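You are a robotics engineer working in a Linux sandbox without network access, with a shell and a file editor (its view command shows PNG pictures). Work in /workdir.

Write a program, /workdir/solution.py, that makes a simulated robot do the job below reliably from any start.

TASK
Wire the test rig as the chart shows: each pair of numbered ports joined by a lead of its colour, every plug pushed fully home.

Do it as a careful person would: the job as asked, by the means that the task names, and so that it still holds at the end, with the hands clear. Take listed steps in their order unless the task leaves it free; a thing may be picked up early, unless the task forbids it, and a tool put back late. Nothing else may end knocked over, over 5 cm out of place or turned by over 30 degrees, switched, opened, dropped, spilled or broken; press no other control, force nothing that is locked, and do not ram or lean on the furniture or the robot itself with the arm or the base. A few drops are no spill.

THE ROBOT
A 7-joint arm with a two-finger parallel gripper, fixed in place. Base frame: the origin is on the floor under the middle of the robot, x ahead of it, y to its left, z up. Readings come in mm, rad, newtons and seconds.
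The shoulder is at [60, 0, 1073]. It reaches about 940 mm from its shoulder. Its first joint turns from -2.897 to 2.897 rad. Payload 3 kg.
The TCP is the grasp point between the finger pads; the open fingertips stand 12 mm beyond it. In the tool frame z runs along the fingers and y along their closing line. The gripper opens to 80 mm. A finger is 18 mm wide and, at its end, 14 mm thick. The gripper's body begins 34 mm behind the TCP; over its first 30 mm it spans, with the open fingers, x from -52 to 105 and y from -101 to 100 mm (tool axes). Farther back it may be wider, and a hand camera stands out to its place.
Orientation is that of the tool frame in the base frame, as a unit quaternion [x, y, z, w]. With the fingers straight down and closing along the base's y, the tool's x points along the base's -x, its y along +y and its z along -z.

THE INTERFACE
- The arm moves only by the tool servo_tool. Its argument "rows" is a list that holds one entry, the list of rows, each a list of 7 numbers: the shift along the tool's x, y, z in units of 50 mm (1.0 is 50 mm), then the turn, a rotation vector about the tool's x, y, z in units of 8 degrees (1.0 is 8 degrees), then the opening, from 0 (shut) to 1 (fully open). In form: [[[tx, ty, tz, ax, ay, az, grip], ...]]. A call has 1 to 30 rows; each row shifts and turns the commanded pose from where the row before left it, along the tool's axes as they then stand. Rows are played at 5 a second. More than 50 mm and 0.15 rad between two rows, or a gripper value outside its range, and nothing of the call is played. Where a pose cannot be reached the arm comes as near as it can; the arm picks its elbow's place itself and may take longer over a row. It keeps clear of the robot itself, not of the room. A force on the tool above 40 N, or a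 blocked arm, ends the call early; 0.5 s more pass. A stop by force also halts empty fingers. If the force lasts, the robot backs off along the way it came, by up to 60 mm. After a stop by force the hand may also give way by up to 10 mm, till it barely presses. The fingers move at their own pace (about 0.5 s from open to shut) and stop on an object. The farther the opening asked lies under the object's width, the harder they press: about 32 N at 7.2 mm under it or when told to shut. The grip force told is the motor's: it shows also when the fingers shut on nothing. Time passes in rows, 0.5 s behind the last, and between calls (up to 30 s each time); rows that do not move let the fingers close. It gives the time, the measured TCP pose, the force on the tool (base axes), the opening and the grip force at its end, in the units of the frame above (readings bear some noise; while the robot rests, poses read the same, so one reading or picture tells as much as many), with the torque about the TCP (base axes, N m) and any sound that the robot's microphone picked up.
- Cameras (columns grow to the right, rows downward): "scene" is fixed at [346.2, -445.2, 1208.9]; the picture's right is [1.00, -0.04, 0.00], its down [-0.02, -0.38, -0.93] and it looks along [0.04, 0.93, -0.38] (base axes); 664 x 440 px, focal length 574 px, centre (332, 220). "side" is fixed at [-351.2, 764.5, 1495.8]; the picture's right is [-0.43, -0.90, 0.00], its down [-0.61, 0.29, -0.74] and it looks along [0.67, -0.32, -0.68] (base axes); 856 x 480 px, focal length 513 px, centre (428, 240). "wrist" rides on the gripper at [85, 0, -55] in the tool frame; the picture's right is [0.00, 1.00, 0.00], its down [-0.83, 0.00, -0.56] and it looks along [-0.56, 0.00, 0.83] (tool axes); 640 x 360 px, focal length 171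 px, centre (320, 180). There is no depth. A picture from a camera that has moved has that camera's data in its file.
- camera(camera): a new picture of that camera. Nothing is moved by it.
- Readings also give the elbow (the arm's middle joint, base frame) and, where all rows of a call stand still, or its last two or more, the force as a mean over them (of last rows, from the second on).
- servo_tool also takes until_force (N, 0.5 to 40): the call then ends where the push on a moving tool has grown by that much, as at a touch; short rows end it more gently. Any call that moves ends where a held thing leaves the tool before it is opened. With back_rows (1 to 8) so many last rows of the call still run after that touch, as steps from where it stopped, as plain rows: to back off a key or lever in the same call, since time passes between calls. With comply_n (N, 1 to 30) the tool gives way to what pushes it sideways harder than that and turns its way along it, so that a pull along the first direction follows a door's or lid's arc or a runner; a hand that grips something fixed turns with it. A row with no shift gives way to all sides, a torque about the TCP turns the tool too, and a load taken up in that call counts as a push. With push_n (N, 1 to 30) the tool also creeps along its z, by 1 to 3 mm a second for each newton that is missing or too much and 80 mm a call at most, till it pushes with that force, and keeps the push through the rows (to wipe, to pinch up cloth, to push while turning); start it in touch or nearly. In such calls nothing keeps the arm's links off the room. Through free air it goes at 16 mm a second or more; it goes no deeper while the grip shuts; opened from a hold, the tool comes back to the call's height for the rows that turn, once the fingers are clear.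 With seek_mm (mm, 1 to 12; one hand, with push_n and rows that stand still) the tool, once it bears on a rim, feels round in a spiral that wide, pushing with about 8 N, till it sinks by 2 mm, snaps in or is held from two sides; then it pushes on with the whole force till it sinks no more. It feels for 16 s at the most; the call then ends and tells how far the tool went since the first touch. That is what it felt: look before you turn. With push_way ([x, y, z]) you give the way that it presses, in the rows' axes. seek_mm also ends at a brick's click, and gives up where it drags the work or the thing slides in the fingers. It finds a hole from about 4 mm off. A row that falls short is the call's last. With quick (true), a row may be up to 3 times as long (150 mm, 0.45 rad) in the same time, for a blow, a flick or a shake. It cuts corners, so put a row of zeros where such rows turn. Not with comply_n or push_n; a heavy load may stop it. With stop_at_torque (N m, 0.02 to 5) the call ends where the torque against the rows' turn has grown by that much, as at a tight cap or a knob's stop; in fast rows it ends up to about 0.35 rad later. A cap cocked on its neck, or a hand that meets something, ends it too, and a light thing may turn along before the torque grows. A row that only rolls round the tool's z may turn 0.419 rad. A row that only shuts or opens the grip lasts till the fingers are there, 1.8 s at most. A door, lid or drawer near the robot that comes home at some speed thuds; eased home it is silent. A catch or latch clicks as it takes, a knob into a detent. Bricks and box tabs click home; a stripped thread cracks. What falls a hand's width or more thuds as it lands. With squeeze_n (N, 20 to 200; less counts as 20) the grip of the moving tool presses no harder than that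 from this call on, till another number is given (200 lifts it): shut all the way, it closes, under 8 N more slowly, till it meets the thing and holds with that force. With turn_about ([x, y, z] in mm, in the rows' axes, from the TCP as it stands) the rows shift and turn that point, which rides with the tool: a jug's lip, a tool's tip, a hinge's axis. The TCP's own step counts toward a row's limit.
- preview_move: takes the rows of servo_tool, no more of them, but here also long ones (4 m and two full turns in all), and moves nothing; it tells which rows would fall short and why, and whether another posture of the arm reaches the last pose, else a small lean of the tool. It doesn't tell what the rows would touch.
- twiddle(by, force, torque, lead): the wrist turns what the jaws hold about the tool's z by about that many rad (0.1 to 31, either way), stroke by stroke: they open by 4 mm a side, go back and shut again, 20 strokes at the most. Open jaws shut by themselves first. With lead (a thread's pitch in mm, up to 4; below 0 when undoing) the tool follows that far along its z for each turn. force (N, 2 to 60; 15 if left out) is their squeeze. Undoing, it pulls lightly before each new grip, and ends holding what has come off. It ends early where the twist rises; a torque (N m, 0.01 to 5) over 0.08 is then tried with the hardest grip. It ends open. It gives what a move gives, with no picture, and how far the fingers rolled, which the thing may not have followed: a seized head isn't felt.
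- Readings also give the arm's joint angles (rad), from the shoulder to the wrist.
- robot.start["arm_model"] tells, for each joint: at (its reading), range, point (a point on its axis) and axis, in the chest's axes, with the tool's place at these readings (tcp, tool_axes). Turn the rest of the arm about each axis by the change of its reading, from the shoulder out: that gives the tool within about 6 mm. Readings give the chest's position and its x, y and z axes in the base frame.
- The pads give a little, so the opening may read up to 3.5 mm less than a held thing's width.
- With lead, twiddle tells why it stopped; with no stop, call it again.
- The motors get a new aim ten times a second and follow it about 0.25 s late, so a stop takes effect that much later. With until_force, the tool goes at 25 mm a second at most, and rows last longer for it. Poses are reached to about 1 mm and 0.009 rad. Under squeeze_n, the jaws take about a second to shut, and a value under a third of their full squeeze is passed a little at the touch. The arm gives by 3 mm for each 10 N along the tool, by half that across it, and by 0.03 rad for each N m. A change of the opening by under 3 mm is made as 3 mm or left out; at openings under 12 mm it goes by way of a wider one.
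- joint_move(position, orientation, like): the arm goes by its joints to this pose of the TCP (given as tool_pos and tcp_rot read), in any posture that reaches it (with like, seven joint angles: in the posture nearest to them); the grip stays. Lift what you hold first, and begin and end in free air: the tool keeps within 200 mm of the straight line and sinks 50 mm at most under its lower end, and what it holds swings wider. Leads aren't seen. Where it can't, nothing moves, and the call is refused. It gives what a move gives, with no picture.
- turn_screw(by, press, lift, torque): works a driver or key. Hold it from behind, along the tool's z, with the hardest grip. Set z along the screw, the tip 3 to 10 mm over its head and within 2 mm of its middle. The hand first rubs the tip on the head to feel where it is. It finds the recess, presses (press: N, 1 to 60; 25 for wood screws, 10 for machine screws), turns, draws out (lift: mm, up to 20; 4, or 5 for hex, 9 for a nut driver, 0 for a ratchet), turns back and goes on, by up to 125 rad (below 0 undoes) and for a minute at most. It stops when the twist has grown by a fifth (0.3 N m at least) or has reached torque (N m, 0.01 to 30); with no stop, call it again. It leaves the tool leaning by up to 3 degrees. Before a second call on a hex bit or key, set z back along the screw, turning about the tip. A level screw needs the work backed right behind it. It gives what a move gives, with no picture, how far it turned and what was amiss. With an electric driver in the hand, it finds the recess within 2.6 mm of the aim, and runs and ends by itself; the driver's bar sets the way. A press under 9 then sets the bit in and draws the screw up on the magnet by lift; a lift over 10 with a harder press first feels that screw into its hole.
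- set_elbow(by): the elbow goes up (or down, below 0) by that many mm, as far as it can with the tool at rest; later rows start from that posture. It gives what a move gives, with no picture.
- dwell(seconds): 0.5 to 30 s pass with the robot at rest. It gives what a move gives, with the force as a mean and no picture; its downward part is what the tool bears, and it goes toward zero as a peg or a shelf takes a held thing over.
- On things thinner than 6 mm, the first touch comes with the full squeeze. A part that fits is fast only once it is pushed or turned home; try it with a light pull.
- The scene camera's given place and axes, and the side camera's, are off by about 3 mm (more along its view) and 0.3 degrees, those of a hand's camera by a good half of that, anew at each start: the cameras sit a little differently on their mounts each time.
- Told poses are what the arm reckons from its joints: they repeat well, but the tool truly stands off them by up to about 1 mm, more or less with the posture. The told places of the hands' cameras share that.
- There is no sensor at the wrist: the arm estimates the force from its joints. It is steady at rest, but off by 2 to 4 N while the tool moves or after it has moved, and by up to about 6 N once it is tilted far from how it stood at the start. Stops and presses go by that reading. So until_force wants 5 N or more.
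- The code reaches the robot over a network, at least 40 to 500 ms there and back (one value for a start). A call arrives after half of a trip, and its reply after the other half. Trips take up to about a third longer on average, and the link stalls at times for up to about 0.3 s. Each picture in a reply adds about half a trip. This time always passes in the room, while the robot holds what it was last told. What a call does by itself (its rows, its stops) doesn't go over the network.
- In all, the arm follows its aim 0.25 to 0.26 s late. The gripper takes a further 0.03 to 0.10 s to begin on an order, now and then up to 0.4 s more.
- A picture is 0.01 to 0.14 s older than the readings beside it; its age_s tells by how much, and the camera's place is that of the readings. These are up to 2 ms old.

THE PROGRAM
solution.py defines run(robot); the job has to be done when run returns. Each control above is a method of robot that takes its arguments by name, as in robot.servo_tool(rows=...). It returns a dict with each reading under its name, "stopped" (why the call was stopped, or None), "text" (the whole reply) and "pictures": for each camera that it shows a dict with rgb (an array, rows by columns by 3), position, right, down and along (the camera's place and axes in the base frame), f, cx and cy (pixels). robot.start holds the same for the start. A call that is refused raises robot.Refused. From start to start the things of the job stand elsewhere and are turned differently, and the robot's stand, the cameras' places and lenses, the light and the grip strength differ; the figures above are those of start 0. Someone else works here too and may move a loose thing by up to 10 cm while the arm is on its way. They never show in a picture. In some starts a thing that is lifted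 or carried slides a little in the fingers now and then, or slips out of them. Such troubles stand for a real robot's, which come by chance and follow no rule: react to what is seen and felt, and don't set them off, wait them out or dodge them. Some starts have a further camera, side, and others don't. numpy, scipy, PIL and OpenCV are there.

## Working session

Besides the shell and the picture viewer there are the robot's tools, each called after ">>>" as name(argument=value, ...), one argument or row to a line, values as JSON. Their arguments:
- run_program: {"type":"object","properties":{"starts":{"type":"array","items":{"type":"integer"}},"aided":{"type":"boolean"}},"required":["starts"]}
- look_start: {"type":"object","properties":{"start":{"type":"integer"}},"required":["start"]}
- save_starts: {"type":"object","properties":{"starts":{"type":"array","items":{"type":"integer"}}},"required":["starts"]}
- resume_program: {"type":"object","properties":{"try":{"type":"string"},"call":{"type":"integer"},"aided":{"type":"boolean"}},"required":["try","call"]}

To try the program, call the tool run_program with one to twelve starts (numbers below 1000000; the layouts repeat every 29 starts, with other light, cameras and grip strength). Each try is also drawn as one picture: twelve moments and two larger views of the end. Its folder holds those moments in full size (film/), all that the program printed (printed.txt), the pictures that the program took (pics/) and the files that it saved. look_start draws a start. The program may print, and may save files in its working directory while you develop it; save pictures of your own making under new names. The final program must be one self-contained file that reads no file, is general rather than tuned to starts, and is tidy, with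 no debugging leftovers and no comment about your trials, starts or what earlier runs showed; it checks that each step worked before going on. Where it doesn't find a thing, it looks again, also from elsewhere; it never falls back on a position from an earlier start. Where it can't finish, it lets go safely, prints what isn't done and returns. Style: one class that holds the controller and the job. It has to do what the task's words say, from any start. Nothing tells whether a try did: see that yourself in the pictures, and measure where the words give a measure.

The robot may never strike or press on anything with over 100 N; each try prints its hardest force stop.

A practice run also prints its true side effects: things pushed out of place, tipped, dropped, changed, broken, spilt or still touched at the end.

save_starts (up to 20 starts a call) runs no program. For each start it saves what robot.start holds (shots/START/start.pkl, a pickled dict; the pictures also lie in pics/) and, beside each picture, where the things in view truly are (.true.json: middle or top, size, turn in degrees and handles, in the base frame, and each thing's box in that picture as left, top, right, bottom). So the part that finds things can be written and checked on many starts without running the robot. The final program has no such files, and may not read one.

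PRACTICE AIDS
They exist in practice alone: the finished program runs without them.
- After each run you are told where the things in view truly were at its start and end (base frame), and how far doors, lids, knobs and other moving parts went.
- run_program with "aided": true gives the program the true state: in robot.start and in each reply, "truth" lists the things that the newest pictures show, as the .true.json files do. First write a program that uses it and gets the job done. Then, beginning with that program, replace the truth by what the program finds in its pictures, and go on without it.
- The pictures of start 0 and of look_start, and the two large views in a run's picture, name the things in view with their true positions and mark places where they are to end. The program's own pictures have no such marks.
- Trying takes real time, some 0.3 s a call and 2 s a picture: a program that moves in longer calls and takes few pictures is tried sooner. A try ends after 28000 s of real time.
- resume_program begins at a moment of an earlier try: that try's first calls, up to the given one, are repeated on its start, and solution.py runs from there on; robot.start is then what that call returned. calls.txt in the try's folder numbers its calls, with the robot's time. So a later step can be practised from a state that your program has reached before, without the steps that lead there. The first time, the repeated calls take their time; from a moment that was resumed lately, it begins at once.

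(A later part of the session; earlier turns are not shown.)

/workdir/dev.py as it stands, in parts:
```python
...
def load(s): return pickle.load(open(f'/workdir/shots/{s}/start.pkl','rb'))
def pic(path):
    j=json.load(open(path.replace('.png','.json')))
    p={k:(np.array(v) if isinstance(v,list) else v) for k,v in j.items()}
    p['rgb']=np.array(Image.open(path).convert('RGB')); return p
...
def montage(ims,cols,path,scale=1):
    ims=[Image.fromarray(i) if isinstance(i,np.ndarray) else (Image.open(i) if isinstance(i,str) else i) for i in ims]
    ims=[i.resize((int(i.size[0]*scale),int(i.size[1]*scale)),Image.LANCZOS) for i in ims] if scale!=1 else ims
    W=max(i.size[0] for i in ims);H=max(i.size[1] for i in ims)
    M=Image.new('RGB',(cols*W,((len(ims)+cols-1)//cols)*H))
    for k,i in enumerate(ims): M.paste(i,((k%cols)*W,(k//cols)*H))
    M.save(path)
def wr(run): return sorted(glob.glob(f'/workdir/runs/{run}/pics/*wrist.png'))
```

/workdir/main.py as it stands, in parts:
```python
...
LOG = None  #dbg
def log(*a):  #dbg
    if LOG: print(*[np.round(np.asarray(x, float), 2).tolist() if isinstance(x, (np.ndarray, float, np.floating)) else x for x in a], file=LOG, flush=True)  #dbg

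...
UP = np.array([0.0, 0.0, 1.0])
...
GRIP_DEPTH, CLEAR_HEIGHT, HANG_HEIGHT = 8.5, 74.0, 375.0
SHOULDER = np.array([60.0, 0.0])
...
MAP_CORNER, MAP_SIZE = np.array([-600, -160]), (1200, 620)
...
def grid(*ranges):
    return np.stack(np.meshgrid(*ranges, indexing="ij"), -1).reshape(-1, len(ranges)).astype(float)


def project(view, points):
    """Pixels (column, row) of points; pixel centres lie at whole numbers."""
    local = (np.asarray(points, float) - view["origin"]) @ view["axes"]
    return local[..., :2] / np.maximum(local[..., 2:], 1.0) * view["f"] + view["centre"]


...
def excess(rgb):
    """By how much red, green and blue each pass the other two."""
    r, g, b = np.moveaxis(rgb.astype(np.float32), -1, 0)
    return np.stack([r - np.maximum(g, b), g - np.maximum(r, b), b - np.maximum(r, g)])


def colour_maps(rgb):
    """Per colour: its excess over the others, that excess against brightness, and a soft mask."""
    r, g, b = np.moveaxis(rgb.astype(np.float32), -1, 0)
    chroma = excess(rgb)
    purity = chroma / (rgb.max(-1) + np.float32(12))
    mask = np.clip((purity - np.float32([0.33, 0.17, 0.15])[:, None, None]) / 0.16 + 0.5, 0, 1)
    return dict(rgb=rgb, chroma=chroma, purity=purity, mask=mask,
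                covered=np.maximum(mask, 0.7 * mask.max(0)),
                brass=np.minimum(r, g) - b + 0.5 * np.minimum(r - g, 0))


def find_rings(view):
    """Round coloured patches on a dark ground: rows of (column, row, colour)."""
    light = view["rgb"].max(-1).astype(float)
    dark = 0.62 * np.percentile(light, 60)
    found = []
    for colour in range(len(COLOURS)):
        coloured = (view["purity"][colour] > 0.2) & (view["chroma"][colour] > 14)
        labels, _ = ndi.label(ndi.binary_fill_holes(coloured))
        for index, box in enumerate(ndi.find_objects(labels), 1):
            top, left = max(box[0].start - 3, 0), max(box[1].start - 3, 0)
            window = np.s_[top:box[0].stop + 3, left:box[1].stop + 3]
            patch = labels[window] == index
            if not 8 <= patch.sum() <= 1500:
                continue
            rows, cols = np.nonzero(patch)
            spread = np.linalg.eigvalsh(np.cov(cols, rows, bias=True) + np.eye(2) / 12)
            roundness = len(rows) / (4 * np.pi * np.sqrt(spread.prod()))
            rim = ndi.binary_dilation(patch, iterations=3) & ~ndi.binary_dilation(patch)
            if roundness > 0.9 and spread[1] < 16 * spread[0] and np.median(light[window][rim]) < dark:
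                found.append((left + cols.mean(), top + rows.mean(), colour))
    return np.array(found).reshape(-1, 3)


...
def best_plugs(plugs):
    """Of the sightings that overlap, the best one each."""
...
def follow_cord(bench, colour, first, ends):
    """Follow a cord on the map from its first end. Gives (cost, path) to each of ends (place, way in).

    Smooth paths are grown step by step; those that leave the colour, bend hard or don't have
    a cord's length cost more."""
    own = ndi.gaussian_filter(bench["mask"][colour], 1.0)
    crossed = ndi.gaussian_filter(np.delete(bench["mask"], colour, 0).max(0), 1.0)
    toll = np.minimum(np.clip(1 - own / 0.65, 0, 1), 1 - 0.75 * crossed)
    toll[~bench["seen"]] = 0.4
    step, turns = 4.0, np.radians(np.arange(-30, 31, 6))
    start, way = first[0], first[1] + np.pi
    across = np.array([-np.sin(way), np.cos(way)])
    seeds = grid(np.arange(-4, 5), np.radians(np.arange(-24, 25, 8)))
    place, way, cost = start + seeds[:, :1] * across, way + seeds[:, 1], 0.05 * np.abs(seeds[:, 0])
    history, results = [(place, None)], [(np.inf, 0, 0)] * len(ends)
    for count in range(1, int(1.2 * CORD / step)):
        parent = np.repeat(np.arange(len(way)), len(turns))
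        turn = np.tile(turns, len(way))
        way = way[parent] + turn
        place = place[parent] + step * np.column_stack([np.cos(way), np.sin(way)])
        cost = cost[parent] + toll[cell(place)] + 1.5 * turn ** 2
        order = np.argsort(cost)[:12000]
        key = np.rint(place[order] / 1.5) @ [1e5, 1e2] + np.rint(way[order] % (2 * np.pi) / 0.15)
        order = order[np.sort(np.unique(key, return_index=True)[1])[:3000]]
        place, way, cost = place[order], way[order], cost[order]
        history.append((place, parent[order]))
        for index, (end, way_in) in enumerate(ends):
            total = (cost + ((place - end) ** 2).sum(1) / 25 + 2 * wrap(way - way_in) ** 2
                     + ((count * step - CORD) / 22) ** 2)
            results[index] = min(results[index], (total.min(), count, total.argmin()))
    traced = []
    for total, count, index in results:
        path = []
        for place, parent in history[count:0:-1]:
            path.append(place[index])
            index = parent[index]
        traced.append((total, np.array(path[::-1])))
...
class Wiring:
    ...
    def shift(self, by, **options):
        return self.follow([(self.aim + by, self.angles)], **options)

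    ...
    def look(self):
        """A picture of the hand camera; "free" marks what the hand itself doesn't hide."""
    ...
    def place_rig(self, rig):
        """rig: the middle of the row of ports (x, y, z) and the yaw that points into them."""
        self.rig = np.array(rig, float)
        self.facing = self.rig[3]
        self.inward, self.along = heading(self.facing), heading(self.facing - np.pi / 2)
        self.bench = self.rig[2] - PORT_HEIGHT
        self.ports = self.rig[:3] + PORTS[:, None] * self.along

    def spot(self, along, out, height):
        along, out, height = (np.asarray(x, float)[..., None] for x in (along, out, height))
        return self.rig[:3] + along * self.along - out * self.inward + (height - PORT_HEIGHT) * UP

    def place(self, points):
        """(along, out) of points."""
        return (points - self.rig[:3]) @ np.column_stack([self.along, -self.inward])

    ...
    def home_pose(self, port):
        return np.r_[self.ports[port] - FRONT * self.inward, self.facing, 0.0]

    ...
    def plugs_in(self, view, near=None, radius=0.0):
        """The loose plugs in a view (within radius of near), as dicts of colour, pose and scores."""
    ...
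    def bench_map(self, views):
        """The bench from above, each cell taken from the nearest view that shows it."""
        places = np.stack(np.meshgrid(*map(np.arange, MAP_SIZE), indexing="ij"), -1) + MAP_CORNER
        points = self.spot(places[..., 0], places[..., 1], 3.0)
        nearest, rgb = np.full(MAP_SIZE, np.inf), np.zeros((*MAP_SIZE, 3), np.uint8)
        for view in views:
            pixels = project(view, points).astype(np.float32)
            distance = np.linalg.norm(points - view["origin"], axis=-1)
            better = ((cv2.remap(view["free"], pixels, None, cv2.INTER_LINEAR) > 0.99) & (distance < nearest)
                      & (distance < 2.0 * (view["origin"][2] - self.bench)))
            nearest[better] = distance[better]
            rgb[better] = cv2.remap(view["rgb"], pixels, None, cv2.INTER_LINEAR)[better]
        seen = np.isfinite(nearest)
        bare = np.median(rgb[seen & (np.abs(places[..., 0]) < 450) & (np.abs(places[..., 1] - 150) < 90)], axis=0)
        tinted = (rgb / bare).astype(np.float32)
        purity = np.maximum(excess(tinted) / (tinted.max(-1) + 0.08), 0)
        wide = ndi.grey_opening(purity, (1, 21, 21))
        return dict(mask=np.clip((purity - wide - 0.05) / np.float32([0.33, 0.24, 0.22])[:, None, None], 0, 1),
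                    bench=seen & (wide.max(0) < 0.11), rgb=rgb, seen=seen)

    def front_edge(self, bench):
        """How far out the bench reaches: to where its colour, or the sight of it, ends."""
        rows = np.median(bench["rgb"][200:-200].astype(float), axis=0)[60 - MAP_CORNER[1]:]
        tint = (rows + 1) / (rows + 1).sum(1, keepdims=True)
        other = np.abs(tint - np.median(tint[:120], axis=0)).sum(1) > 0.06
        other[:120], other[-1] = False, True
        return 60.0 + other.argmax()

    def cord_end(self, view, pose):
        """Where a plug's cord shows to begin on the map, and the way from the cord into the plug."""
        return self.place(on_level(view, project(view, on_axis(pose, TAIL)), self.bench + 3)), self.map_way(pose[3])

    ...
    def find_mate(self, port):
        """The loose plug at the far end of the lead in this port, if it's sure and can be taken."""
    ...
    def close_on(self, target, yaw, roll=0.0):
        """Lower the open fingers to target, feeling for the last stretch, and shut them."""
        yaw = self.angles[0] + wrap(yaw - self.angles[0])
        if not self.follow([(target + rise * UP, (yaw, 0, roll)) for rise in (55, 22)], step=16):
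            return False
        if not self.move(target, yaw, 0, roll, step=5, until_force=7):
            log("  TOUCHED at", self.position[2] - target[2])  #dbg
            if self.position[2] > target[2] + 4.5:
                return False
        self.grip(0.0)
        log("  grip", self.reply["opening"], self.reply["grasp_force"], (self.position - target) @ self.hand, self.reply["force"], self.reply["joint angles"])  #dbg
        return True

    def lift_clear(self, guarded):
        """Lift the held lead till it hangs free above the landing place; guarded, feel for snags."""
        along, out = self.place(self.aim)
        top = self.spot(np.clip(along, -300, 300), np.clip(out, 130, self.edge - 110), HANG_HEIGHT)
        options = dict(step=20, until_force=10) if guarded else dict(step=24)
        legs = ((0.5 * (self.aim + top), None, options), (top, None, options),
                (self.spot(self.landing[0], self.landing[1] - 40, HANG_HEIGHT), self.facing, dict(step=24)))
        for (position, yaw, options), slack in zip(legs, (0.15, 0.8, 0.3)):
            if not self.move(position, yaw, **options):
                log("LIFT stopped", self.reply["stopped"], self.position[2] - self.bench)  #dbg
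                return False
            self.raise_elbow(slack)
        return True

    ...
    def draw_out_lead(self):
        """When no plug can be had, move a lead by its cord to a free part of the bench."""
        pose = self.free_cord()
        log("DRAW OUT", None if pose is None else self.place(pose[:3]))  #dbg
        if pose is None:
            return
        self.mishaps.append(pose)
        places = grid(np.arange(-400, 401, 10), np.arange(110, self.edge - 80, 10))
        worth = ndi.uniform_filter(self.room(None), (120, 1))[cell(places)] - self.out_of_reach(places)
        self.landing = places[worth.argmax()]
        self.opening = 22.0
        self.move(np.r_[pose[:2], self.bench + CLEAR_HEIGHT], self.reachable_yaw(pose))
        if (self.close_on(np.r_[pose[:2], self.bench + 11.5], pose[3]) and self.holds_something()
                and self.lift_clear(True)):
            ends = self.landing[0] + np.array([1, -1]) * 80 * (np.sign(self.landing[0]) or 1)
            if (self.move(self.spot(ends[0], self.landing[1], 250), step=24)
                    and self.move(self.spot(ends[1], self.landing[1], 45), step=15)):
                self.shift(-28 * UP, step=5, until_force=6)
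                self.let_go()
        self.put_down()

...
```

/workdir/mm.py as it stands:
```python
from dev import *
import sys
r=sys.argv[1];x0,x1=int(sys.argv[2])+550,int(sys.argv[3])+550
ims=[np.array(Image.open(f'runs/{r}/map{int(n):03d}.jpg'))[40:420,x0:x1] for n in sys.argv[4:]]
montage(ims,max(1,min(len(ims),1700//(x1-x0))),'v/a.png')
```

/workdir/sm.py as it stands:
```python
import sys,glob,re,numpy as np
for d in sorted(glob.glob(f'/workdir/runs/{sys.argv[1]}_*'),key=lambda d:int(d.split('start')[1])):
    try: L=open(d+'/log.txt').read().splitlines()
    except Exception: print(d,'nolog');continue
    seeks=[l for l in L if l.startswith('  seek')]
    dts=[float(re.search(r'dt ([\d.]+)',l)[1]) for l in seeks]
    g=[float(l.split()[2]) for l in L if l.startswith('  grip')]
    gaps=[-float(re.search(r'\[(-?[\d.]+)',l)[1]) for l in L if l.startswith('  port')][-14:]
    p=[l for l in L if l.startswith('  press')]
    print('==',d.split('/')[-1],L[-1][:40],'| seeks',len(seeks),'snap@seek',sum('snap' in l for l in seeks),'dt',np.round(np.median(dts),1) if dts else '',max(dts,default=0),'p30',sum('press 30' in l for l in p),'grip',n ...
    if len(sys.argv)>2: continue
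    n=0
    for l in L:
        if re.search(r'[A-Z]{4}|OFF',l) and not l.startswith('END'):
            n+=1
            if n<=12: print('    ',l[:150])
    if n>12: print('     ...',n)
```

```bash
cd /workdir; ls runs | grep ^011; python sm.py 011; cat runs/011_start1/printed.txt 2>/dev/null | head; free -g | head -2
```

```text
011_start1
011_start10
011_start11
011_start13
011_start15
011_start16
011_start17
011_start18
011_start3
011_start5
011_start7
011_start8
== 011_start1 landing 74.89 13 [420.0, 140.0] | seeks 2 snap@seek 0 dt 6.4 9.0 p30 0 grip 27.05 gaps 0 0
== 011_start3 survey 63 479.0 edge 287.0 loose 8 [('b' | seeks 6 snap@seek 0 dt 7.8 9.6 p30 0 grip 28.15 gaps 0 0
     FAILED first 9
     PUT DOWN [-40.0, 110.0] 11.0
     FAILED second 9
     PUT DOWN [150.0, 120.0] 11.0
== 011_start5 elbow 1.0 [0.54, 0.16, -0.34, 2.3, -0.14 | seeks 8 snap@seek 2 dt 9.1 16.0 p30 0 grip 42.8 gaps 0 0
     OFF 261.3 [-2.67, -0.57, -36.12] [2.861, 0.265, -1.306, 2.435, 0.421, 0.679, 2.068] [-1.1, -0.4, -1.0]
     elbow REFUSED 1.0 [2.86, 0.26, -1.31, 2.44, 0.42, 0.68, 2.07]
     elbow REFUSED 1.0 [2.86, 0.26, -1.31, 2.44, 0.42, 0.68, 2.07]
     OFF 266.1 [-18.21, -7.96, -199.13] [2.862, 0.265, -1.311, 2.429, 0.417, 0.684, 2.07] [-1.2, 0.0, -1.5]
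     elbow REFUSED 1.0 [2.86, 0.26, -1.31, 2.43, 0.42, 0.68, 2.07]
     elbow REFUSED 1.0 [2.86, 0.26, -1.31, 2.43, 0.42, 0.68, 2.07]
     OFF 270.9 [-366.58, 266.42, -195.53] [2.854, 0.206, -1.326, 2.443, 0.333, 0.677, 2.068] [-1.0, -0.1, -0.1]
     elbow REFUSED 1.0 [2.85, 0.21, -1.33, 2.44, 0.33, 0.68, 2.07]
     elbow REFUSED 1.0 [2.85, 0.21, -1.33, 2.44, 0.33, 0.68, 2.07]
     elbow REFUSED 1.0 [-0.27, 0.5, 1.87, 2.05, -0.5, 1.28, -3.42]
     elbow REFUSED 1.0 [-0.06, 0.88, 1.87, 2.01, -0.83, 1.51, -3.19]
== 011_start7 END 920.7 [] | seeks 14 snap@seek 3 dt 9.7 17.9 p30 1 grip 31.1 gaps -0.23 0.62
     OFF 94.3 [2.2, 1.3, 2.03] [0.677, 0.639, 0.031, 1.841, 0.042, 0.684, -0.112] [0.6, 2.0, 0.0]
     OFF 252.2 [1.06, 1.6, 2.43] [0.958, 0.648, -0.04, 1.826, 0.033, 0.695, 0.11] [-0.1, 0.4, 0.1]
     OFF 579.5 [8.08, -9.55, 0.13] [1.611, 0.951, -0.014, 0.487, 0.012, 1.703, 0.838] [0.8, 0.2, -0.7]
     OFF 905.9 [1.2, 1.9, 2.03] [0.59, 0.654, 0.187, 1.822, -0.169, 0.73, 0.115] [3.1, 2.7, -0.2]
== 011_start8 END 882.5 [] | seeks 14 snap@seek 2 dt 7.5 18.8 p30 2 grip 38.05 gaps -0.25 0.82
       TOUCHED at 4.13
     elbow REFUSED 1.0 [2.37, 0.51, -1.88, 2.06, 0.51, 1.28, 1.75]
     elbow REFUSED 1.0 [2.32, 0.58, -1.86, 2.06, 0.58, 1.32, 1.7]
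     elbow REFUSED 1.0 [2.44, 0.52, -2.29, 2.29, 0.41, 1.24, -0.07]
     elbow REFUSED 0.5 [2.37, 0.56, -2.24, 2.29, 0.45, 1.26, -0.1]
     elbow REFUSED 1.0 [2.37, 0.56, -2.24, 2.29, 0.45, 1.26, -0.1]
     OFF 556.6 [-3.17, -5.38, 0.13] [0.977, 1.054, -0.436, 0.328, 0.387, 1.782, 0.881] [-2.1, 0.6, -1.0]
== 011_start10 END 850.5 [] | seeks 14 snap@seek 3 dt 8.2 18.3 p30 4 grip 27.85 gaps -0.78 0.48
       TOUCHED at 1.31
     OFF 763.0 [0.02, 0.97, -9.65] [2.852, 0.325, -1.456, 2.381, 0.461, 0.784, 2.079] [-1.5, 1.0, -0.5]
     elbow REFUSED 1.0 [2.85, 0.32, -1.46, 2.38, 0.46, 0.78, 2.08]
     elbow REFUSED 0.3 [2.85, 0.32, -1.46, 2.38, 0.46, 0.78, 2.08]
     elbow REFUSED 0.5 [2.85, 0.32, -1.46, 2.38, 0.46, 0.78, 2.08]
     elbow REFUSED 1.0 [2.85, 0.32, -1.46, 2.38, 0.46, 0.78, 2.08]
     OFF 766.3 [-13.64, -12.38, -172.09] [2.857, 0.323, -1.466, 2.375, 0.457, 0.792, 2.08] [-1.6, 0.4, -0.8]
     elbow REFUSED 1.0 [2.86, 0.32, -1.47, 2.38, 0.46, 0.79, 2.08]
     elbow REFUSED 0.3 [2.86, 0.32, -1.47, 2.38, 0.46, 0.79, 2.08]
     elbow REFUSED 0.5 [2.86, 0.32, -1.47, 2.38, 0.46, 0.79, 2.08]
     elbow REFUSED 1.0 [2.86, 0.32, -1.47, 2.38, 0.46, 0.79, 2.08]
     OFF 772.1 [-12.92, -12.72, -173.49] [2.161, 0.49, -0.761, 1.902, 0.421, 0.922, 0.41] [-1.8, 0.0, 0.6]
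== 011_start11 elbow 1.0 [1.47, 0.44, -0.31, 1.82, 0.16 | seeks 2 snap@seek 0 dt 9.2 9.4 p30 1 grip 27.1 gaps 0 0
== 011_start13   seek 11 start [0.04, 0.24, 0.2] err [8 | seeks 3 snap@seek 1 dt 3.6 9.0 p30 0 grip 23.0 gaps 0 0
== 011_start15 END 1077.7 [] | seeks 15 snap@seek 2 dt 8.2 18.1 p30 3 grip 29.15 gaps -0.24 1.33
     OFF 204.1 [0.9, 2.1, 1.97] [0.51, 0.7, -0.03, 1.735, 0.101, 0.716, -0.379] [0.7, -0.7, -0.6]
     elbow REFUSED 1.0 [2.63, 0.47, -1.71, 1.96, 0.49, 1.29, 1.97]
     elbow REFUSED 0.3 [2.63, 0.47, -1.71, 1.96, 0.49, 1.29, 1.97]
     elbow REFUSED 0.5 [2.63, 0.47, -1.71, 1.96, 0.49, 1.29, 1.97]
     elbow REFUSED 1.0 [2.63, 0.47, -1.71, 1.96, 0.49, 1.29, 1.97]
     elbow REFUSED 1.0 [2.56, 0.46, -2.0, 2.13, 0.44, 1.25, -0.41]
     elbow REFUSED 0.3 [2.56, 0.46, -2.0, 2.13, 0.44, 1.25, -0.41]
     elbow REFUSED 0.5 [2.56, 0.46, -2.0, 2.13, 0.44, 1.25, -0.41]
     elbow REFUSED 1.0 [2.56, 0.46, -2.0, 2.13, 0.44, 1.25, -0.41]
     FAILED mate 13
     UNPLUG 13 [0.5, -0.5, 1.1] 10.9 None
     DRAW OUT [249.0, 202.0]
     ... 13
== 011_start16 END 847.3 [] | seeks 14 snap@seek 3 dt 10.1 17.8 p30 0 grip 29.05 gaps -0.76 1.07
     OFF 90.2 [2.4, 1.1, 1.63] [1.103, 0.874, 0.049, 1.417, -0.068, 0.815, 0.391] [0.8, 1.1, 1.6]
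     OFF 426.4 [-1.38, -13.06, -0.77] [1.449, 0.949, 0.072, 0.49, -0.058, 1.702, 0.164] [0.2, -0.5, 1.0]
     OFF 575.1 [2.04, 1.6, 2.63] [0.838, 0.852, 0.215, 1.454, -0.19, 0.927, 0.328] [0.3, -1.0, 1.5]
== 011_start17 END 892.7 [] | seeks 14 snap@seek 2 dt 7.5 10.9 p30 1 grip 44.0 gaps 0.12 1.07
     elbow REFUSED 1.0 [2.12, 0.4, -1.55, 2.38, 0.56, 0.83, 2.02]
     elbow REFUSED 1.0 [2.12, 0.43, -1.55, 2.38, 0.59, 0.85, 2.0]
     elbow REFUSED 1.0 [2.28, 0.78, -1.98, 2.16, 0.71, 1.41, 1.87]
     elbow REFUSED 1.0 [2.25, 0.83, -1.98, 2.15, 0.75, 1.44, 1.84]
     elbow REFUSED 1.0 [1.87, 0.71, -2.06, 2.77, 0.8, 0.94, -1.92]
     elbow REFUSED 0.5 [1.87, 0.71, -2.06, 2.77, 0.8, 0.94, -1.92]
     elbow REFUSED 1.0 [1.87, 0.71, -2.06, 2.77, 0.8, 0.94, -1.92]
     elbow REFUSED 1.0 [1.88, 0.88, -2.35, 2.48, 0.59, 1.4, -1.87]
     elbow REFUSED 0.5 [1.88, 0.88, -2.35, 2.48, 0.59, 1.4, -1.87]
     elbow REFUSED 1.0 [1.88, 0.88, -2.35, 2.48, 0.59, 1.4, -1.87]
== 011_start18 END 896.2 [] | seeks 14 snap@seek 2 dt 7.7 12.3 p30 1 grip 22.9 gaps -0.6 0.65
     OFF 208.6 [2.46, 2.2, 2.04] [0.934, 0.572, 0.124, 1.983, -0.12, 0.59, 0.358] [-0.1, 1.2, 0.2]
     OFF 326.3 [2.9, 1.44, 2.04] [1.025, 0.639, 0.143, 1.852, -0.101, 0.703, 0.442] [-0.5, 0.5, 0.7]
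     OFF 411.9 [-2.46, -2.04, -71.46] [2.855, 0.19, -1.421, 2.1, 0.222, 1.03, 2.072] [-0.7, -0.1, 1.3]
     elbow REFUSED 1.0 [2.86, 0.19, -1.42, 2.1, 0.22, 1.03, 2.07]
     elbow REFUSED 0.3 [2.86, 0.19, -1.42, 2.1, 0.22, 1.03, 2.07]
     elbow REFUSED 0.5 [2.86, 0.19, -1.42, 2.1, 0.22, 1.03, 2.07]
     elbow REFUSED 1.0 [2.86, 0.19, -1.42, 2.1, 0.22, 1.03, 2.07]
     OFF 587.6 [1.66, 2.1, 1.74] [0.881, 0.548, 0.079, 2.012, -0.066, 0.616, 0.225] [-0.4, 1.2, 1.3]
     OFF 632.8 [1.76, 2.0, 1.94] [0.681, 0.534, 0.115, 2.037, -0.127, 0.623, 0.086] [-0.1, 0.5, 1.3]
     OFF 717.4 [1.9, 2.06, 1.44] [0.62, 0.531, 0.122, 2.054, -0.117, 0.586, 0.042] [0.4, 1.6, 1.5]
     OFF 879.4 [2.0, 1.5, 2.44] [0.747, 0.534, 0.161, 2.056, -0.154, 0.56, 0.23] [-0.4, 1.5, 1.4]
               total        used        free      shared  buff/cache   available
Mem:               3           0           3           0           0           3
```

```bash
cd /workdir; grep -vE "^elbow|^  port|^OFF" runs/011_start15/log.txt | cut -c1-230 | awk '/FAILED mate 13/{f=1} {a[NR]=$0} f&&!p{for(i=NR-9;i<NR;i++)print a[i];p=1} f&&n++<42' ; echo ======; grep -vE "^elbow|^  port|^OFF" runs/011_start3/log.txt | cut -c1-230 | tail -32; for s in 1 3 5 11 13; do ls runs/011_start$s | tr '\n' ' ' | sed 's/map[0-9]*.jpg//g'; tail -1 runs/011_start$s/joints.txt | cut -c1-60; stat -c %y runs/011_start$s/log.txt; done
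```

```text
landing 74.68 12 [400.0, 120.0]
pick 73 710.6 red [283.19, 244.7] h 6.0 yaw 74.74 rise -1.52 shape [0.99, 0.99] hemmed 0.05 tcp 14.5 0.0
  grip 10.7 29.4 [-0.04, -0.58, 1.07] [-1.0, -0.6, 4.9] [0.239, 0.487, -0.021, 2.403, 0.04, 0.25, -1.902]
  held 74 [-0.55, 0.38, -10.5] 4.45 shape 0.95 expected [0.0, -9.57] -1.52 change 1.35 opening 10.7
  seek 13 start [0.61, 0.48, -0.16] err [9.43, 0.23, -0.95] dt 8.5 ang [0.15, 0.19, 0.81]  it sank and bears again, or 10.7 
  press 22 out 15.84 [-20.33, 0.11, 2.84]  snap
mate 75 [400.0, 120.0] []
mate 76 [400.0, 120.0] []
mate 77 [400.0, 120.0] []
FAILED mate 13
survey 81 772.7 edge 287.0 loose 3 [('r', 344, 127, 1.14, -1.0, 0), ('b', 177, 163, 1.1, 0.8, 320), ('b', 184, 189, 1.09, 0.8, 320)]
landing 72.61 12 [40.0, 190.0]
  grip 10.9 29.1 [-0.11, -0.11, -0.53] [-1.5, -1.1, 3.0] [0.517, 0.759, 0.016, 1.766, -0.012, 0.616, -0.25]
UNPLUG 13 [0.5, -0.5, 1.1] 10.9 None
  held 82 [0.58, -0.01, -7.72] 2.52 shape 0.92 expected [1.0, -7.5] 0.0 change 0.23 opening 10.9
  seek 13 start [-0.08, -0.42, -0.02] err [9.71, -0.3, -0.57] dt 4.1 ang [-0.01, 0.4, 0.19]  it sank and bears again, or 10.9 
  press 22 out 16.61 [-23.1, -0.37, 2.59]  snap
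mate 83 [40.0, 190.0] []
mate 84 [40.0, 190.0] [(60, 173, 1.09, 5.0, 6.3)]
pick 86 843.9 red [59.9, 172.79] h 8.65 yaw 207.08 rise -11.37 shape [0.97, 0.99] hemmed 0.0 tcp 17.15 0.0
  grip 10.9 29.3 [0.22, -0.66, -0.08] [0.3, -0.6, 2.5] [0.216, 0.529, 0.386, 2.384, -0.642, 0.323, -3.245]
  held 87 [-0.87, -0.84, -8.19] -10.86 shape 0.79 expected [0.0, -8.42] -11.37 change 0.14 opening 10.9
  seek 12 start [-0.25, 0.39, 0.23] err [13.11, -0.94, -0.38] dt 8.8 ang [-0.09, 0.39, 0.41]  it sank and bears again, or 10.9 snap
  press 22 out 17.01 [-20.35, -0.58, 5.94]  snap
survey 91 893.7 edge 287.0 loose 2 [('b', 177, 163, 1.14, 0.9, 320), ('b', 184, 189, 1.12, 0.9, 320)]
options []
DRAW OUT [249.0, 202.0]
STOP 908.0 stopped in row 1: the force on the tool passed its limit at 40 N (the readings are from after the stop); the commanded pose is now the measured one [0.14, -0.12, 1.67] [0.307, 0.524, 0.005, 2.337, -0.016, 0.279, -1.766]
  grip 2.1 29.2 [-0.18, -0.06, 1.67] [-1.0, 1.1, 0.8] [0.307, 0.524, 0.005, 2.337, -0.016, 0.279, -1.766]
survey 95 961.0 edge 287.0 loose 3 [('b', -434, 177, 1.09, 1.1, 324), ('b', -374, 114, 1.08, 1.1, 324), ('r', 97, -2, 0.68, -1.0, 0)]
options [(0.7, -434, 177, (7, 10)), (1.2, -374, 114, (7, 10))]
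landing 74.89 10 [320.0, 140.0]
pick 97 973.0 blue [-432.95, 176.95] h 6.0 yaw 103.17 rise 2.57 shape [1.0, 0.99] hemmed 0.0 tcp 14.5 0.0
  grip 11.1 29.3 [0.17, 0.14, -0.13] [1.2, -0.3, 2.0] [1.162, 0.867, 0.414, 1.724, -0.522, 0.66, -0.738]
  held 98 [-0.62, -0.09, -8.97] 4.03 shape 0.95 expected [0.0, -8.37] 2.57 change 0.22 opening 10.9
  seek 11 start [-0.17, 0.25, -0.31] err [7.85, -0.3, 0.17] dt 4.5 ang [-0.22, 0.72, 0.17]  it sank and bears again, or 10.9 
  press 22 out 17.84 [-17.55, -0.78, 1.03]  
  press 30 out 15.15 [-29.57, -1.49, -0.49]  snap
mate 99 [320.0, 140.0] [(310, 155, 1.09, 2.0, 2.9)]
pick 101 1031.7 blue [310.31, 155.37] h 6.0 yaw -72.92 rise 2.93 shape [0.98, 1.0] hemmed 0.0 tcp 14.5 0.0
  grip 10.9 28.6 [-0.31, -0.26, 0.57] [0.4, -0.4, 4.9] [0.398, 0.641, -0.127, 2.086, 0.183, 0.426, 0.586]
  held 102 [-0.27, 0.02, -9.17] 1.52 shape 0.95 expected [0.0, -9.07] 2.93 change 0.07 opening 10.9
  seek 8 start [0.05, -0.01, 0.04] err [8.18, -0.35, 1.06] dt 4.1 ang [0.13, 0.59, -0.2]  it sank and bears again, or 10.9 
  press 22 out 15.72 [-25.19, -0.5, 4.3]  snap
END 1077.7 []
======
pick 39 221.0 red [-53.63, 213.39] h 6.0 yaw 142.04 rise -0.53 shape [0.96, 0.96] hemmed 0.0 tcp 14.5 0.0
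  grip 11.0 28.3 [-0.01, -0.11, 0.25] [-0.5, -0.1, 0.3] [0.45, 0.393, 0.003, 2.634, -0.03, 0.115, -2.005]
  held 40 [-0.19, 0.02, -8.99] 2.47 shape 0.93 expected [0.0, -8.75] -0.53 change 0.29 opening 11.0
  seek 14 start [0.3, 0.11, 0.47] err [8.97, 0.28, -0.57] dt 7.6 ang [-0.08, 0.29, -0.12]  it sank and bears again, or 11.0 
  press 22 out 15.04 [-21.75, 0.12, 0.97]  snap
mate 41 [360.0, 190.0] [(349, 193, 1.05, 4.5, 5.0)]
pick 43 273.2 red [348.37, 192.71] h 6.94 yaw 145.46 rise -3.9 shape [0.94, 0.93] hemmed 0.0 tcp 15.44 0.0
  grip 11.2 28.3 [-0.38, -0.24, 0.5] [-0.4, -0.1, 0.9] [-0.635, 0.44, 0.082, 2.519, -0.195, 0.185, -2.929]
  held 44 [-0.67, -0.03, -4.66] 18.08 shape 0.97 expected [0.0, -9.01] -3.9 change 19.49 opening 11.0
FAILED second 9
PUT DOWN [150.0, 120.0] 11.0
mate 45 [150.0, 120.0] [(149, 120, 1.06, 1.3, 1.3)]
pick 47 308.8 red [148.81, 119.92] h 6.0 yaw -0.77 rise -1.55 shape [0.93, 0.98] hemmed 0.0 tcp 14.5 0.0
  grip 11.0 27.9 [0.33, 0.18, 0.25] [0.4, -0.3, 0.1] [-0.066, 0.461, 0.014, 2.471, -0.031, 0.209, -0.007]
  held 48 [-0.6, 0.07, -9.37] 1.84 shape 0.84 expected [0.0, -8.75] -1.55 change 0.51 opening 11.0
  seek 9 start [-0.37, -0.3, 0.13] err [9.63, 0.14, -1.0] dt 8.2 ang [0.38, -0.03, -0.11]  it sank and bears again, or 11.0 
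  press 22 out 15.35 [-22.12, 0.28, 1.06]  snap
survey 52 354.7 edge 287.0 loose 10 [('b', -261, 185, 1.18, 0.9, 320), ('b', -267, 143, 1.17, 0.9, 320), ('r', -140, 127, 1.12, 1.9, 328), ('g', 21, 160, 1.09, 1.1, 320), ('g', 43, 124, 1.11, 1.1, 320), ('r', -153, 87, 1.11, 1.9, 
options [(0.3, 21, 160, (4, 9)), (0.6, 43, 124, (4, 9)), (1.4, 312, 72, (7, 10)), (1.4, 330, 34, (7, 10))]
landing 74.31 9 [-80.0, 190.0]
pick 54 369.9 green [21.16, 159.7] h 6.0 yaw 60.53 rise -1.43 shape [1.0, 1.0] hemmed 0.0 tcp 14.5 0.0
  grip 11.0 27.7 [-0.1, 0.37, 0.05] [-0.1, 1.5, 1.6] [0.192, 0.424, 0.037, 2.557, -0.098, 0.162, -0.717]
  held 55 [-0.62, -0.2, -9.21] 4.03 shape 0.95 expected [0.0, -8.55] -1.43 change 1.08 opening 11.0
  seek 10 start [0.14, 0.53, 0.49] err [9.24, 0.24, -0.02] dt 9.6 ang [-0.53, 0.77, 0.56]  it sank and bears again, or 11.0 
  press 22 out 15.52 [-21.22, -1.68, -1.89]  snap
mate 56 [-80.0, 190.0] [(-79, 190, 1.15, 3.5, 3.5)]
pick 58 433.2 green [-79.07, 189.55] h 6.0 yaw 134.68 rise -0.28 shape [1.0, 1.0] hemmed 0.0 tcp 14.5 0.0
  grip 11.3 28.3 [0.09, -0.41, 0.05] [0.6, 0.5, -0.5] [0.302, 0.443, 0.126, 2.522, -0.293, 0.188, -1.637]
  held 59 [-0.51, -0.15, -8.82] 1.5 shape 0.94 expected [0.0, -8.55] -0.28 change 0.16 opening 11.3
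  seek 5 start [-0.18, 0.41, -0.29] err [9.63, 0.03, -0.61] dt 8.0 ang [-0.08, -0.04, 0.11]  it sank and bears again, or 11.3 
  press 22 out 15.33 [-23.07, -0.46, 3.14]  snap
survey 63 479.0 edge 287.0 loose 8 [('b', -261, 185, 1.18, 0.9, 316), ('b', -266, 143, 1.16, 0.9, 316), ('r', -140, 127, 1.13, 1.8, 328), ('r', -153, 87, 1.12, 1.8, 328), ('b', 312, 72, 1.1, 1.0, 316), ('r', -247, 77, 1.07, 1.1, 3
cal.npy joints.txt log.txt    pics printed.txt solution.py 173.6 [512.0, 167.0, 812.0] [0.31, 0.32, 0.04, 2.45, -0.04, 
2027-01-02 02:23:37.385341068 +0000
cal.npy joints.txt log.txt         pics printed.txt solution.py 479.0 [472.0, -173.0, 907.0] [-0.4, 0.11, 0.04, 2.36, -0.13,
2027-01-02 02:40:39.005378407 +0000
cal.npy joints.txt log.txt         pics printed.txt solution.py 495.7 [526.0, 72.0, 907.0] [0.15, 0.16, 0.05, 2.3, -0.21, 0.
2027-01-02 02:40:35.165378267 +0000
cal.npy joints.txt log.txt    pics printed.txt solution.py 151.0 [492.0, 348.0, 1115.0] [1.02, -0.01, -0.34, 1.97, -0.0
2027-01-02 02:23:48.765341483 +0000
cal.npy joints.txt log.txt    pics printed.txt solution.py 173.8 [466.0, 414.0, 777.0] [0.88, 0.6, -0.09, 2.05, 0.09, 0
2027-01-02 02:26:57.449348380 +0000
```

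```bash
cd /workdir; grep -vE "^elbow|^  port|^OFF" runs/011_start3/log.txt | cut -c1-200 | grep -B4 -A2 "FAILED first"; dmesg 2>/dev/null | tail -5; python mm.py 011_start15 -100 500 75 76 77 81 83 84
```

```text
landing 70.52 8 [-80.0, 190.0]
pick 15 41.8 red [310.26, 249.81] h 6.0 yaw 105.95 rise -0.59 shape [0.91, 0.98] hemmed 0.0 tcp 14.5 0.0
  grip 11.0 28.0 [0.23, -0.09, -0.25] [-0.4, 0.6, 0.6] [-0.618, 0.363, 0.049, 2.721, -0.283, 0.061, -2.154]
  held 16 [-0.84, -0.1, -5.92] 22.11 shape 0.97 expected [0.0, -8.25] -0.59 change 17.16 opening 11.0
FAILED first 9
PUT DOWN [-40.0, 110.0] 11.0
survey 23 98.2 edge 287.0 loose 14 [('b', -261, 184, 1.2, 0.9, 320), ('b', -267, 143, 1.19, 0.9, 320), ('g', 42, 124, 1.17, 1.9, 320), ('r', 198, 156, 1.16, 1.1, 316), ('b', 310, 71, 1.16, 0.9, 316), 
```

View /workdir/v/a.png

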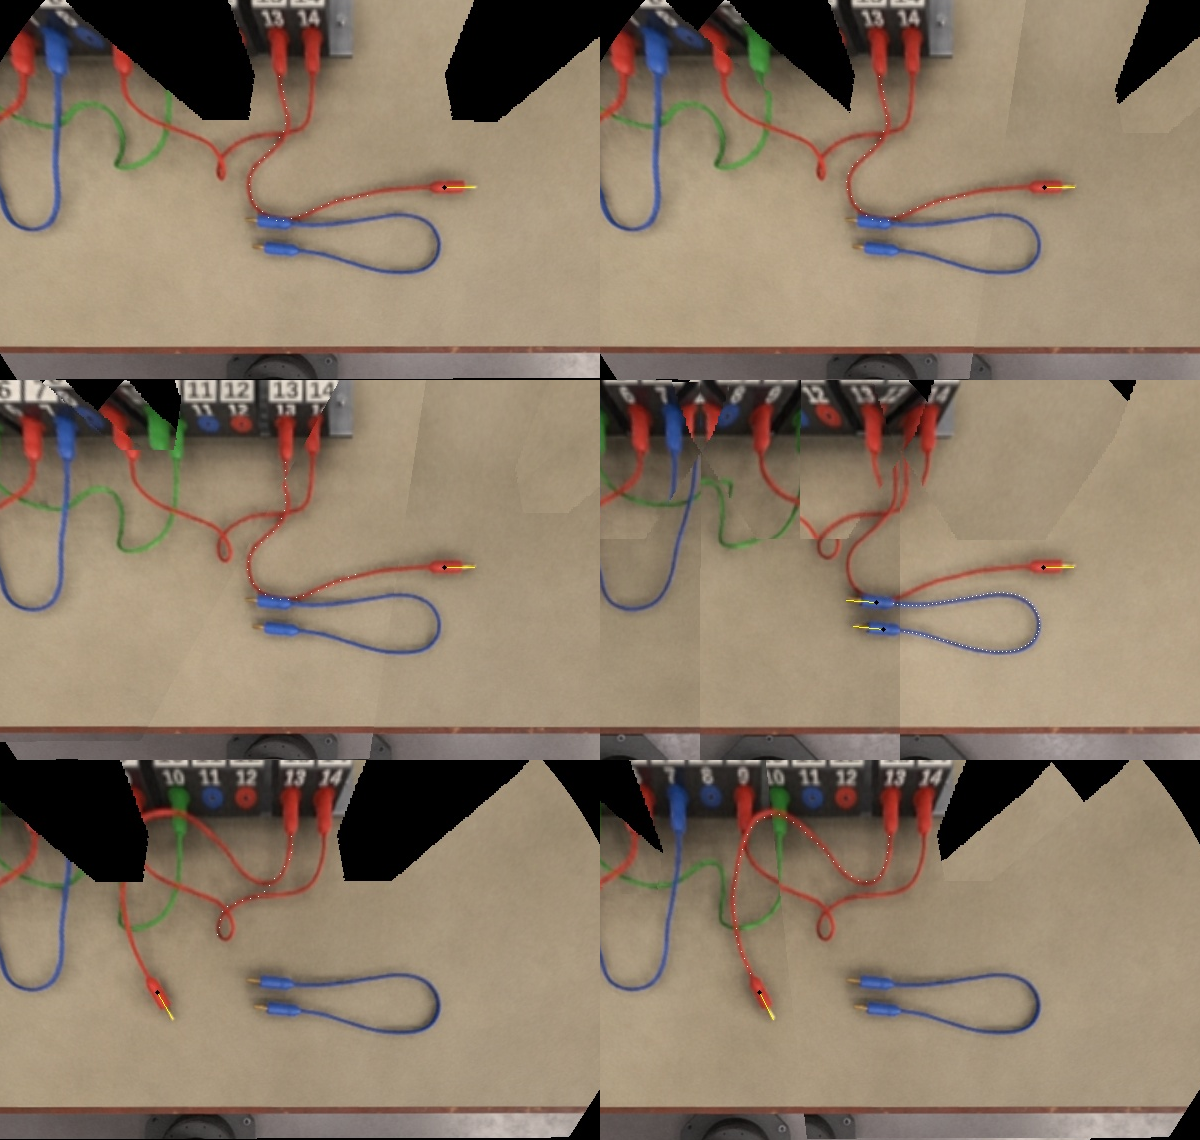

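```bash
cd /workdir; cat dev.py; cat > rp.py <<'E'
from dev import *
import main as m, sys, time, resource
from scipy.spatial.transform import Rotation
class FakeRobot:
    def __init__(s): s.file=None
    def camera(s,camera): return {"pictures":{"wrist":pic(s.file)}}
class R(m.Wiring):
    def __init__(s,run):
        s.files=wr(run); c=np.load(f'/workdir/runs/{run}/cal.npy'); s.place_rig(c[:4]); s.mount=c[4:10]; s.port_colours=c[10:].astype(int)
        s.plugged=set(); s.looks=0; s.mishaps=[]; s.edge=287; s.robot=FakeRobot(); s.loose=[]
    def view(s,n,opening):
        s.robot.file=s.files[n]; p=pic(s.files[n])
        A=np.column_stack([p['right'],p['down'],p['along']])
        C=np.column_stack([[0,1,0],[-0.829,0,-0.559],[-0.559,0,0.829]])
        T=A@np.linalg.inv(C); s.hand=T@m.FINGERS_DOWN; s.position=np.array(p['position'])-T@[85,0,-55]; s.reply={'opening':opening}
        return s.look()
E
cat > t8.py <<'E'
from rp import *
print('rss',resource.getrusage(0).ru_maxrss//1024)
w=R('011_start15'); w.plugged={12,13,8,9,4,6,3,5,0,1,2}
for ns in ([75],[75,76],[75,76,77],[83],[83,84]):
    t=time.time();vs=[w.view(n,80) for n in ns]
    seen=m.best_plugs([p for v in vs for p in w.plugs_in(v)]);t1=time.time()
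    print('rss',resource.getrusage(0).ru_maxrss//1024)
    b=w.bench_map(vs);t2=time.time()
    print('rss',resource.getrusage(0).ru_maxrss//1024)
    plugs=[p for p in seen if p['colour']==0]
    near=min(vs,key=lambda v:np.linalg.norm(v['origin']-w.ports[12]))
    tr=m.follow_cord(b,0,w.cord_end(near,w.home_pose(12)),[w.cord_end(p['view'],p['pose']) for p in plugs])
    print(ns,[(w.place(p['pose'][:3]).round(),round(c,1),len(q)*4) for p,(c,q) in zip(plugs,tr)],np.round([t1-t,t2-t1,time.time()-t2],1))
print('rss',resource.getrusage(0).ru_maxrss//1024)
E
python t8.py
```

```text
import pickle,json,glob,numpy as np,cv2
from PIL import Image
def load(s): return pickle.load(open(f'/workdir/shots/{s}/start.pkl','rb'))
def pic(path):
    j=json.load(open(path.replace('.png','.json')))
    p={k:(np.array(v) if isinstance(v,list) else v) for k,v in j.items()}
    p['rgb']=np.array(Image.open(path).convert('RGB')); return p
def ray(p,u,v):
    d=p['along']+p['right']*(u-p['cx'])/p['f']+p['down']*(v-p['cy'])/p['f']; return d/np.linalg.norm(d)
def onz(p,u,v,z):
    d=ray(p,u,v); return p['position']+d*(z-p['position'][2])/d[2]
def proj(p,X):
    d=np.asarray(X,float)-p['position']; z=d@p['along']
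    return np.stack([p['cx']+p['f']*(d@p['right'])/z,p['cy']+p['f']*(d@p['down'])/z],-1)
def tri(obs):
    A=np.zeros((3,3));b=np.zeros(3)
    for p,u,v in obs:
        d=ray(p,u,v);M=np.eye(3)-np.outer(d,d);A+=M;b+=M@p['position']
    return np.linalg.solve(A,b)
def montage(ims,cols,path,scale=1):
    ims=[Image.fromarray(i) if isinstance(i,np.ndarray) else (Image.open(i) if isinstance(i,str) else i) for i in ims]
    ims=[i.resize((int(i.size[0]*scale),int(i.size[1]*scale)),Image.LANCZOS) for i in ims] if scale!=1 else ims
    W=max(i.size[0] for i in ims);H=max(i.size[1] for i in ims)
    M=Image.new('RGB',(cols*W,((len(ims)+cols-1)//cols)*H))
    for k,i in enumerate(ims): M.paste(i,((k%cols)*W,(k//cols)*H))
    M.save(path)
def wr(run): return sorted(glob.glob(f'/workdir/runs/{run}/pics/*wrist.png'))
rss 115
rss 185
rss 240
[75] [(array([344., 128.]), np.float64(152.8), 272)] [0.6 0.2 0.3]
rss 241
rss 286
[75, 76] [(array([344., 128.]), np.float64(168.5), 268)] [1.  0.2 0.3]
rss 286
rss 306
[75, 76, 77] [(array([344., 128.]), np.float64(175.8), 260)] [1.5 0.3 0.3]
rss 306
rss 306
[83] [(array([ 58., 172.]), np.float64(309.6), 144)] [0.5 0.2 0.3]
rss 306
rss 306
[83, 84] [(array([ 60., 173.]), np.float64(5.0), 360)] [1.  0.2 0.3]
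rss 306
```

```bash
cd /workdir; python - <<'E'
s=open('main.py').read()
def rep(a,b,n=1):
    global s
    assert s.count(a)==n,(s.count(a),a)
    s=s.replace(a,b)
def between(a,b,new):
    global s
    i=s.index(a);j=s.index(b,i)
    s=s[:i]+new+s[j:]
between('''        order = np.argsort(cost)[:12000]''','''        place, way, cost = place[order], way[order], cost[order]''','''        order = np.argsort(cost)
        key = np.rint(place[order] / 1.5) @ [1e5, 1e2] + np.rint(way[order] % (2 * np.pi) / 0.15)
        order = order[np.sort(np.unique(key, return_index=True)[1])]
        region = np.floor(place[order] / 12) @ [1e3, 1]
        grouped = np.argsort(region, kind="stable")
        ahead = np.arange(len(order)) - np.searchsorted(region[grouped], region[grouped])
        order = order[grouped][np.argsort(cost[order][grouped] + 0.2 * ahead)[:2500]]
''')
rep('''    a cord's length cost more."""''','''    a cord's length cost more. The best few of each region are kept."""''')
rep('''    """Per colour: its excess over the others, that excess against brightness, and a soft mask."""''','''    """Per colour: its excess over the others and a soft mask, also with what may hide it."""''')
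rep('''    return dict(rgb=rgb, chroma=chroma, purity=purity, mask=mask,
                covered=np.maximum(mask, 0.7 * mask.max(0)),
''','''    return dict(rgb=rgb, chroma=chroma, mask=mask, covered=np.maximum(mask, 0.7 * mask.max(0)),
''')
rep('''        coloured = (view["purity"][colour] > 0.2) & (view["chroma"][colour] > 14)''','''        coloured = view["chroma"][colour] > np.maximum(0.2 * (light + 12), 14)''')
between('''        places = np.stack(np.meshgrid(*map(np.arange, MAP_SIZE)''','''    def front_edge(self, bench):''','''        along, out = (np.arange(size, dtype=np.float32) + first for size, first in zip(MAP_SIZE, MAP_CORNER))
        corners = grid([-60, 60], [-60, 60])
        nearest, rgb = np.full(MAP_SIZE, np.inf, np.float32), np.zeros((*MAP_SIZE, 3), np.uint8)
        for view in views:
            foot, height = self.place(view["origin"]), view["origin"][2] - self.bench
            pixels = project(view, self.spot(*(foot + corners).T, 3.0))
            warp = cv2.getPerspectiveTransform(np.float32(pixels), np.float32(foot + corners - MAP_CORNER)[:, ::-1].copy())
            distance = np.hypot(np.hypot(along - np.float32(foot[0]), np.float32(height))[:, None], out - np.float32(foot[1]))
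            better = (cv2.warpPerspective(view["free"], warp, MAP_SIZE[::-1]) > 0.99) & (distance < np.minimum(nearest, 2 * height))
            nearest[better] = distance[better]
            rgb[better] = cv2.warpPerspective(view["rgb"], warp, MAP_SIZE[::-1])[better]
        seen = np.isfinite(nearest)
        bare = np.median(rgb[seen & (np.abs(along) < 450)[:, None] & (np.abs(out - 150) < 90)], axis=0)
        tinted = rgb / np.float32(bare)
        purity = np.maximum(excess(tinted) / (tinted.max(-1) + 0.08), 0)
        wide = ndi.grey_opening(purity, (1, 21, 21))
        return dict(mask=np.clip((purity - wide - 0.05) / np.float32([0.33, 0.24, 0.22])[:, None, None], 0, 1),
                    bench=seen & (wide.max(0) < 0.11), rgb=rgb, seen=seen)

''')
# turn the hand away from the last joint's stops while lifting
between('''        legs = ((0.5 * (self.aim + top)''','''        for (position, yaw, options), slack''','''        bearing = np.arctan2(top[1], top[0] - SHOULDER[0])
        easy = np.clip(self.angles[0], bearing - 1.1, bearing + 2.7)
        legs = ((0.5 * (self.aim + top), easy, options), (top, easy, options),
                (self.spot(self.landing[0], self.landing[1] - 40, HANG_HEIGHT), self.facing, dict(step=24)))
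''')
# cord pinch: feel for the bench, back off
rep('''            if self.position[2] > target[2] + 4.5:
                return False
''','''            if self.position[2] > target[2] + 5:
                return False
            self.shift(1.2 * UP)
''')
rep('self.bench + 11.5], pose[3])','self.bench + 10], pose[3])')
open('main.py','w').write(s)
E
python t8.py
```

```text
rss 115
rss 185
rss 192
[75] [(array([344., 128.]), np.float64(4.1), 336)] [0.6 0.1 0.5]
rss 230
rss 235
[75, 76] [(array([344., 128.]), np.float64(4.6), 340)] [1.1 0.1 0.5]
rss 243
rss 250
[75, 76, 77] [(array([344., 128.]), np.float64(4.1), 332)] [1.6 0.1 0.5]
rss 250
rss 250
[83] [(array([ 58., 172.]), np.float64(5.1), 320)] [0.5 0.1 0.6]
rss 250
rss 250
[83, 84] [(array([ 60., 173.]), np.float64(4.2), 336)] [1.1 0.1 0.5]
rss 250
```

```bash
cd /workdir; cat > t9.py <<'E'
from rp import *
import re,os,io
class Stop(Exception): pass
for d in sorted(sum([glob.glob(f'runs/{r}_start*') for r in sys.argv[1:]],[])):
    run=d.split('/')[-1]; w=R(run); L=open(d+'/log.txt').read().splitlines()
    w.rise=lambda *a:True; port=None; out=[]; w.plugged=set(); fresh=False
    for i,l in enumerate(L):
        if l.startswith('  seek'): port=int(l.split()[1])-1; w.plugged.add(port); fresh=True
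        if l.startswith('UNPLUG'): w.plugged.discard(int(l.split()[1])-1)
        if l.startswith('mate ') and 'COST' not in l and fresh:
            fresh=False
            n=int(l.split()[1]); w.landing=np.array(eval(re.search(r'\[.*?\]',l)[0])); calls=[]
            def ld(*a):
                if calls: raise Stop
                calls.append(1); return w.view(n,80)
            w.look_down=ld; m.LOG=io.StringIO(); m.dbg_map=lambda *a:None
            try: p=w.find_mate(port)
            except Stop: p=None
            c=sorted(eval(m.LOG.getvalue().splitlines()[0].split('] ',1)[1]),key=lambda c:c[-1])
            nxt=[k for k in L[i:] if k.startswith('pick ')]
            tp=np.array(eval(re.search(r'\[.*?\]',nxt[0])[0])) if nxt else np.zeros(2)
            ok=p is not None and np.linalg.norm(w.place(p['pose'][:3])-tp)<15
            out.append(f"{'' if ok else f'BAD{n}:'}{[x[-1] for x in c[:2]]}")
    print(run,*out,flush=True)
E
(python t9.py 010 > v/t9a.txt &) ; python t9.py 011; sleep 5; cat v/t9a.txt
```

```text
011_start1 [9.9, 25.1]
011_start10 [3.0] [10.6, 33.6] [2.3] [1.6] [12.8, 21.0] [4.3] [7.2]
011_start11 [5.0]
011_start13 [3.7]
011_start15 [8.6] [7.3, 34.3] [2.6] [7.8, 23.1] [4.7] BAD75:[6.9] [6.4] [3.4]
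011_start16 [3.0] BAD28:[10.2, 17.1] [2.7] [4.5] [1.9] [5.5, 25.3] [2.0]
011_start17 [3.3] [2.3, 27.7] [2.4] [3.1] [4.1] [3.8] [2.5]
011_start18 [3.0] [5.2] [2.6] [3.3] [2.6] [3.4, 26.2] [12.4]
011_start3 [2.0] [4.1] [5.6]
011_start5 [2.5] [3.3] [7.5] [2.5]
011_start7 [5.5, 18.0] [4.0] [2.4] BAD50:[10.3, 17.0] [6.3] [10.1] [3.5]
011_start8 [9.5] [5.5] [2.4] [4.4, 27.2] [3.3] [3.5] [2.3]
010_start12 [2.9] [5.6, 22.4] [3.8] [4.2] [12.9, 25.4] [7.2] [1.9]
010_start14 [4.4, 24.5] [3.0] [3.0] [2.9] [2.8] [2.8] [5.2]
010_start19 [5.8] [2.4] [4.2, 29.7] [8.9] [7.5] [3.1] [3.3]
010_start2 [2.1] [10.6] [4.3, 19.6] [2.6] [3.2] [3.9] [2.2]
010_start6 [5.0] [6.5, 29.1] [6.0] [2.9] BAD61:[18.8] BAD76:[12.2, 16.1] [2.8]
010_start9 [2.8] [5.7] [3.9, 23.2] [2.8] BAD61:[10.1, 18.5] [2.3, 22.4] [2.6, 25.9] [8.2]
```

```bash
cd /workdir; grep -hE "^mate (61|76|62|77) " runs/010_start6/log.txt; grep -hE "^mate (28|29) " runs/011_start16/log.txt;  grep -hE "^mate (50|51) " runs/011_start7/log.txt; python - <<'E'
from dev import *
ims=[np.array(Image.open(f))[40:420,150:950] for f in ['runs/010_start6/map061.jpg','runs/010_start6/map076.jpg','runs/011_start16/map028.jpg','runs/011_start7/map050.jpg']]
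montage(ims,2,'v/a.png')
E
```

```text
mate 61 [-40.0, 190.0] []
mate 62 [-40.0, 190.0] [(-72, 135, 1.1, 9.2, 12.4)]
mate 76 [-250.0, 140.0] [(-138, 168, 0.96, 19.9, 26.2), (-61, 180, 0.88, 19.2, 26.4), (-171, 136, 0.83, 0.8, 6.5)]
mate 28 [-100.0, 190.0] [(-156, 212, 1.13, 1.7, 10.2), (-199, 245, 1.13, 37.0, 56.6), (-195, 203, 0.78, 1.1, 31.2)]
mate 50 [-380.0, 160.0] [(-319, 187, 1.14, 1.5, 4.8), (-271, 59, 1.06, 50.3, 70.3)]
```

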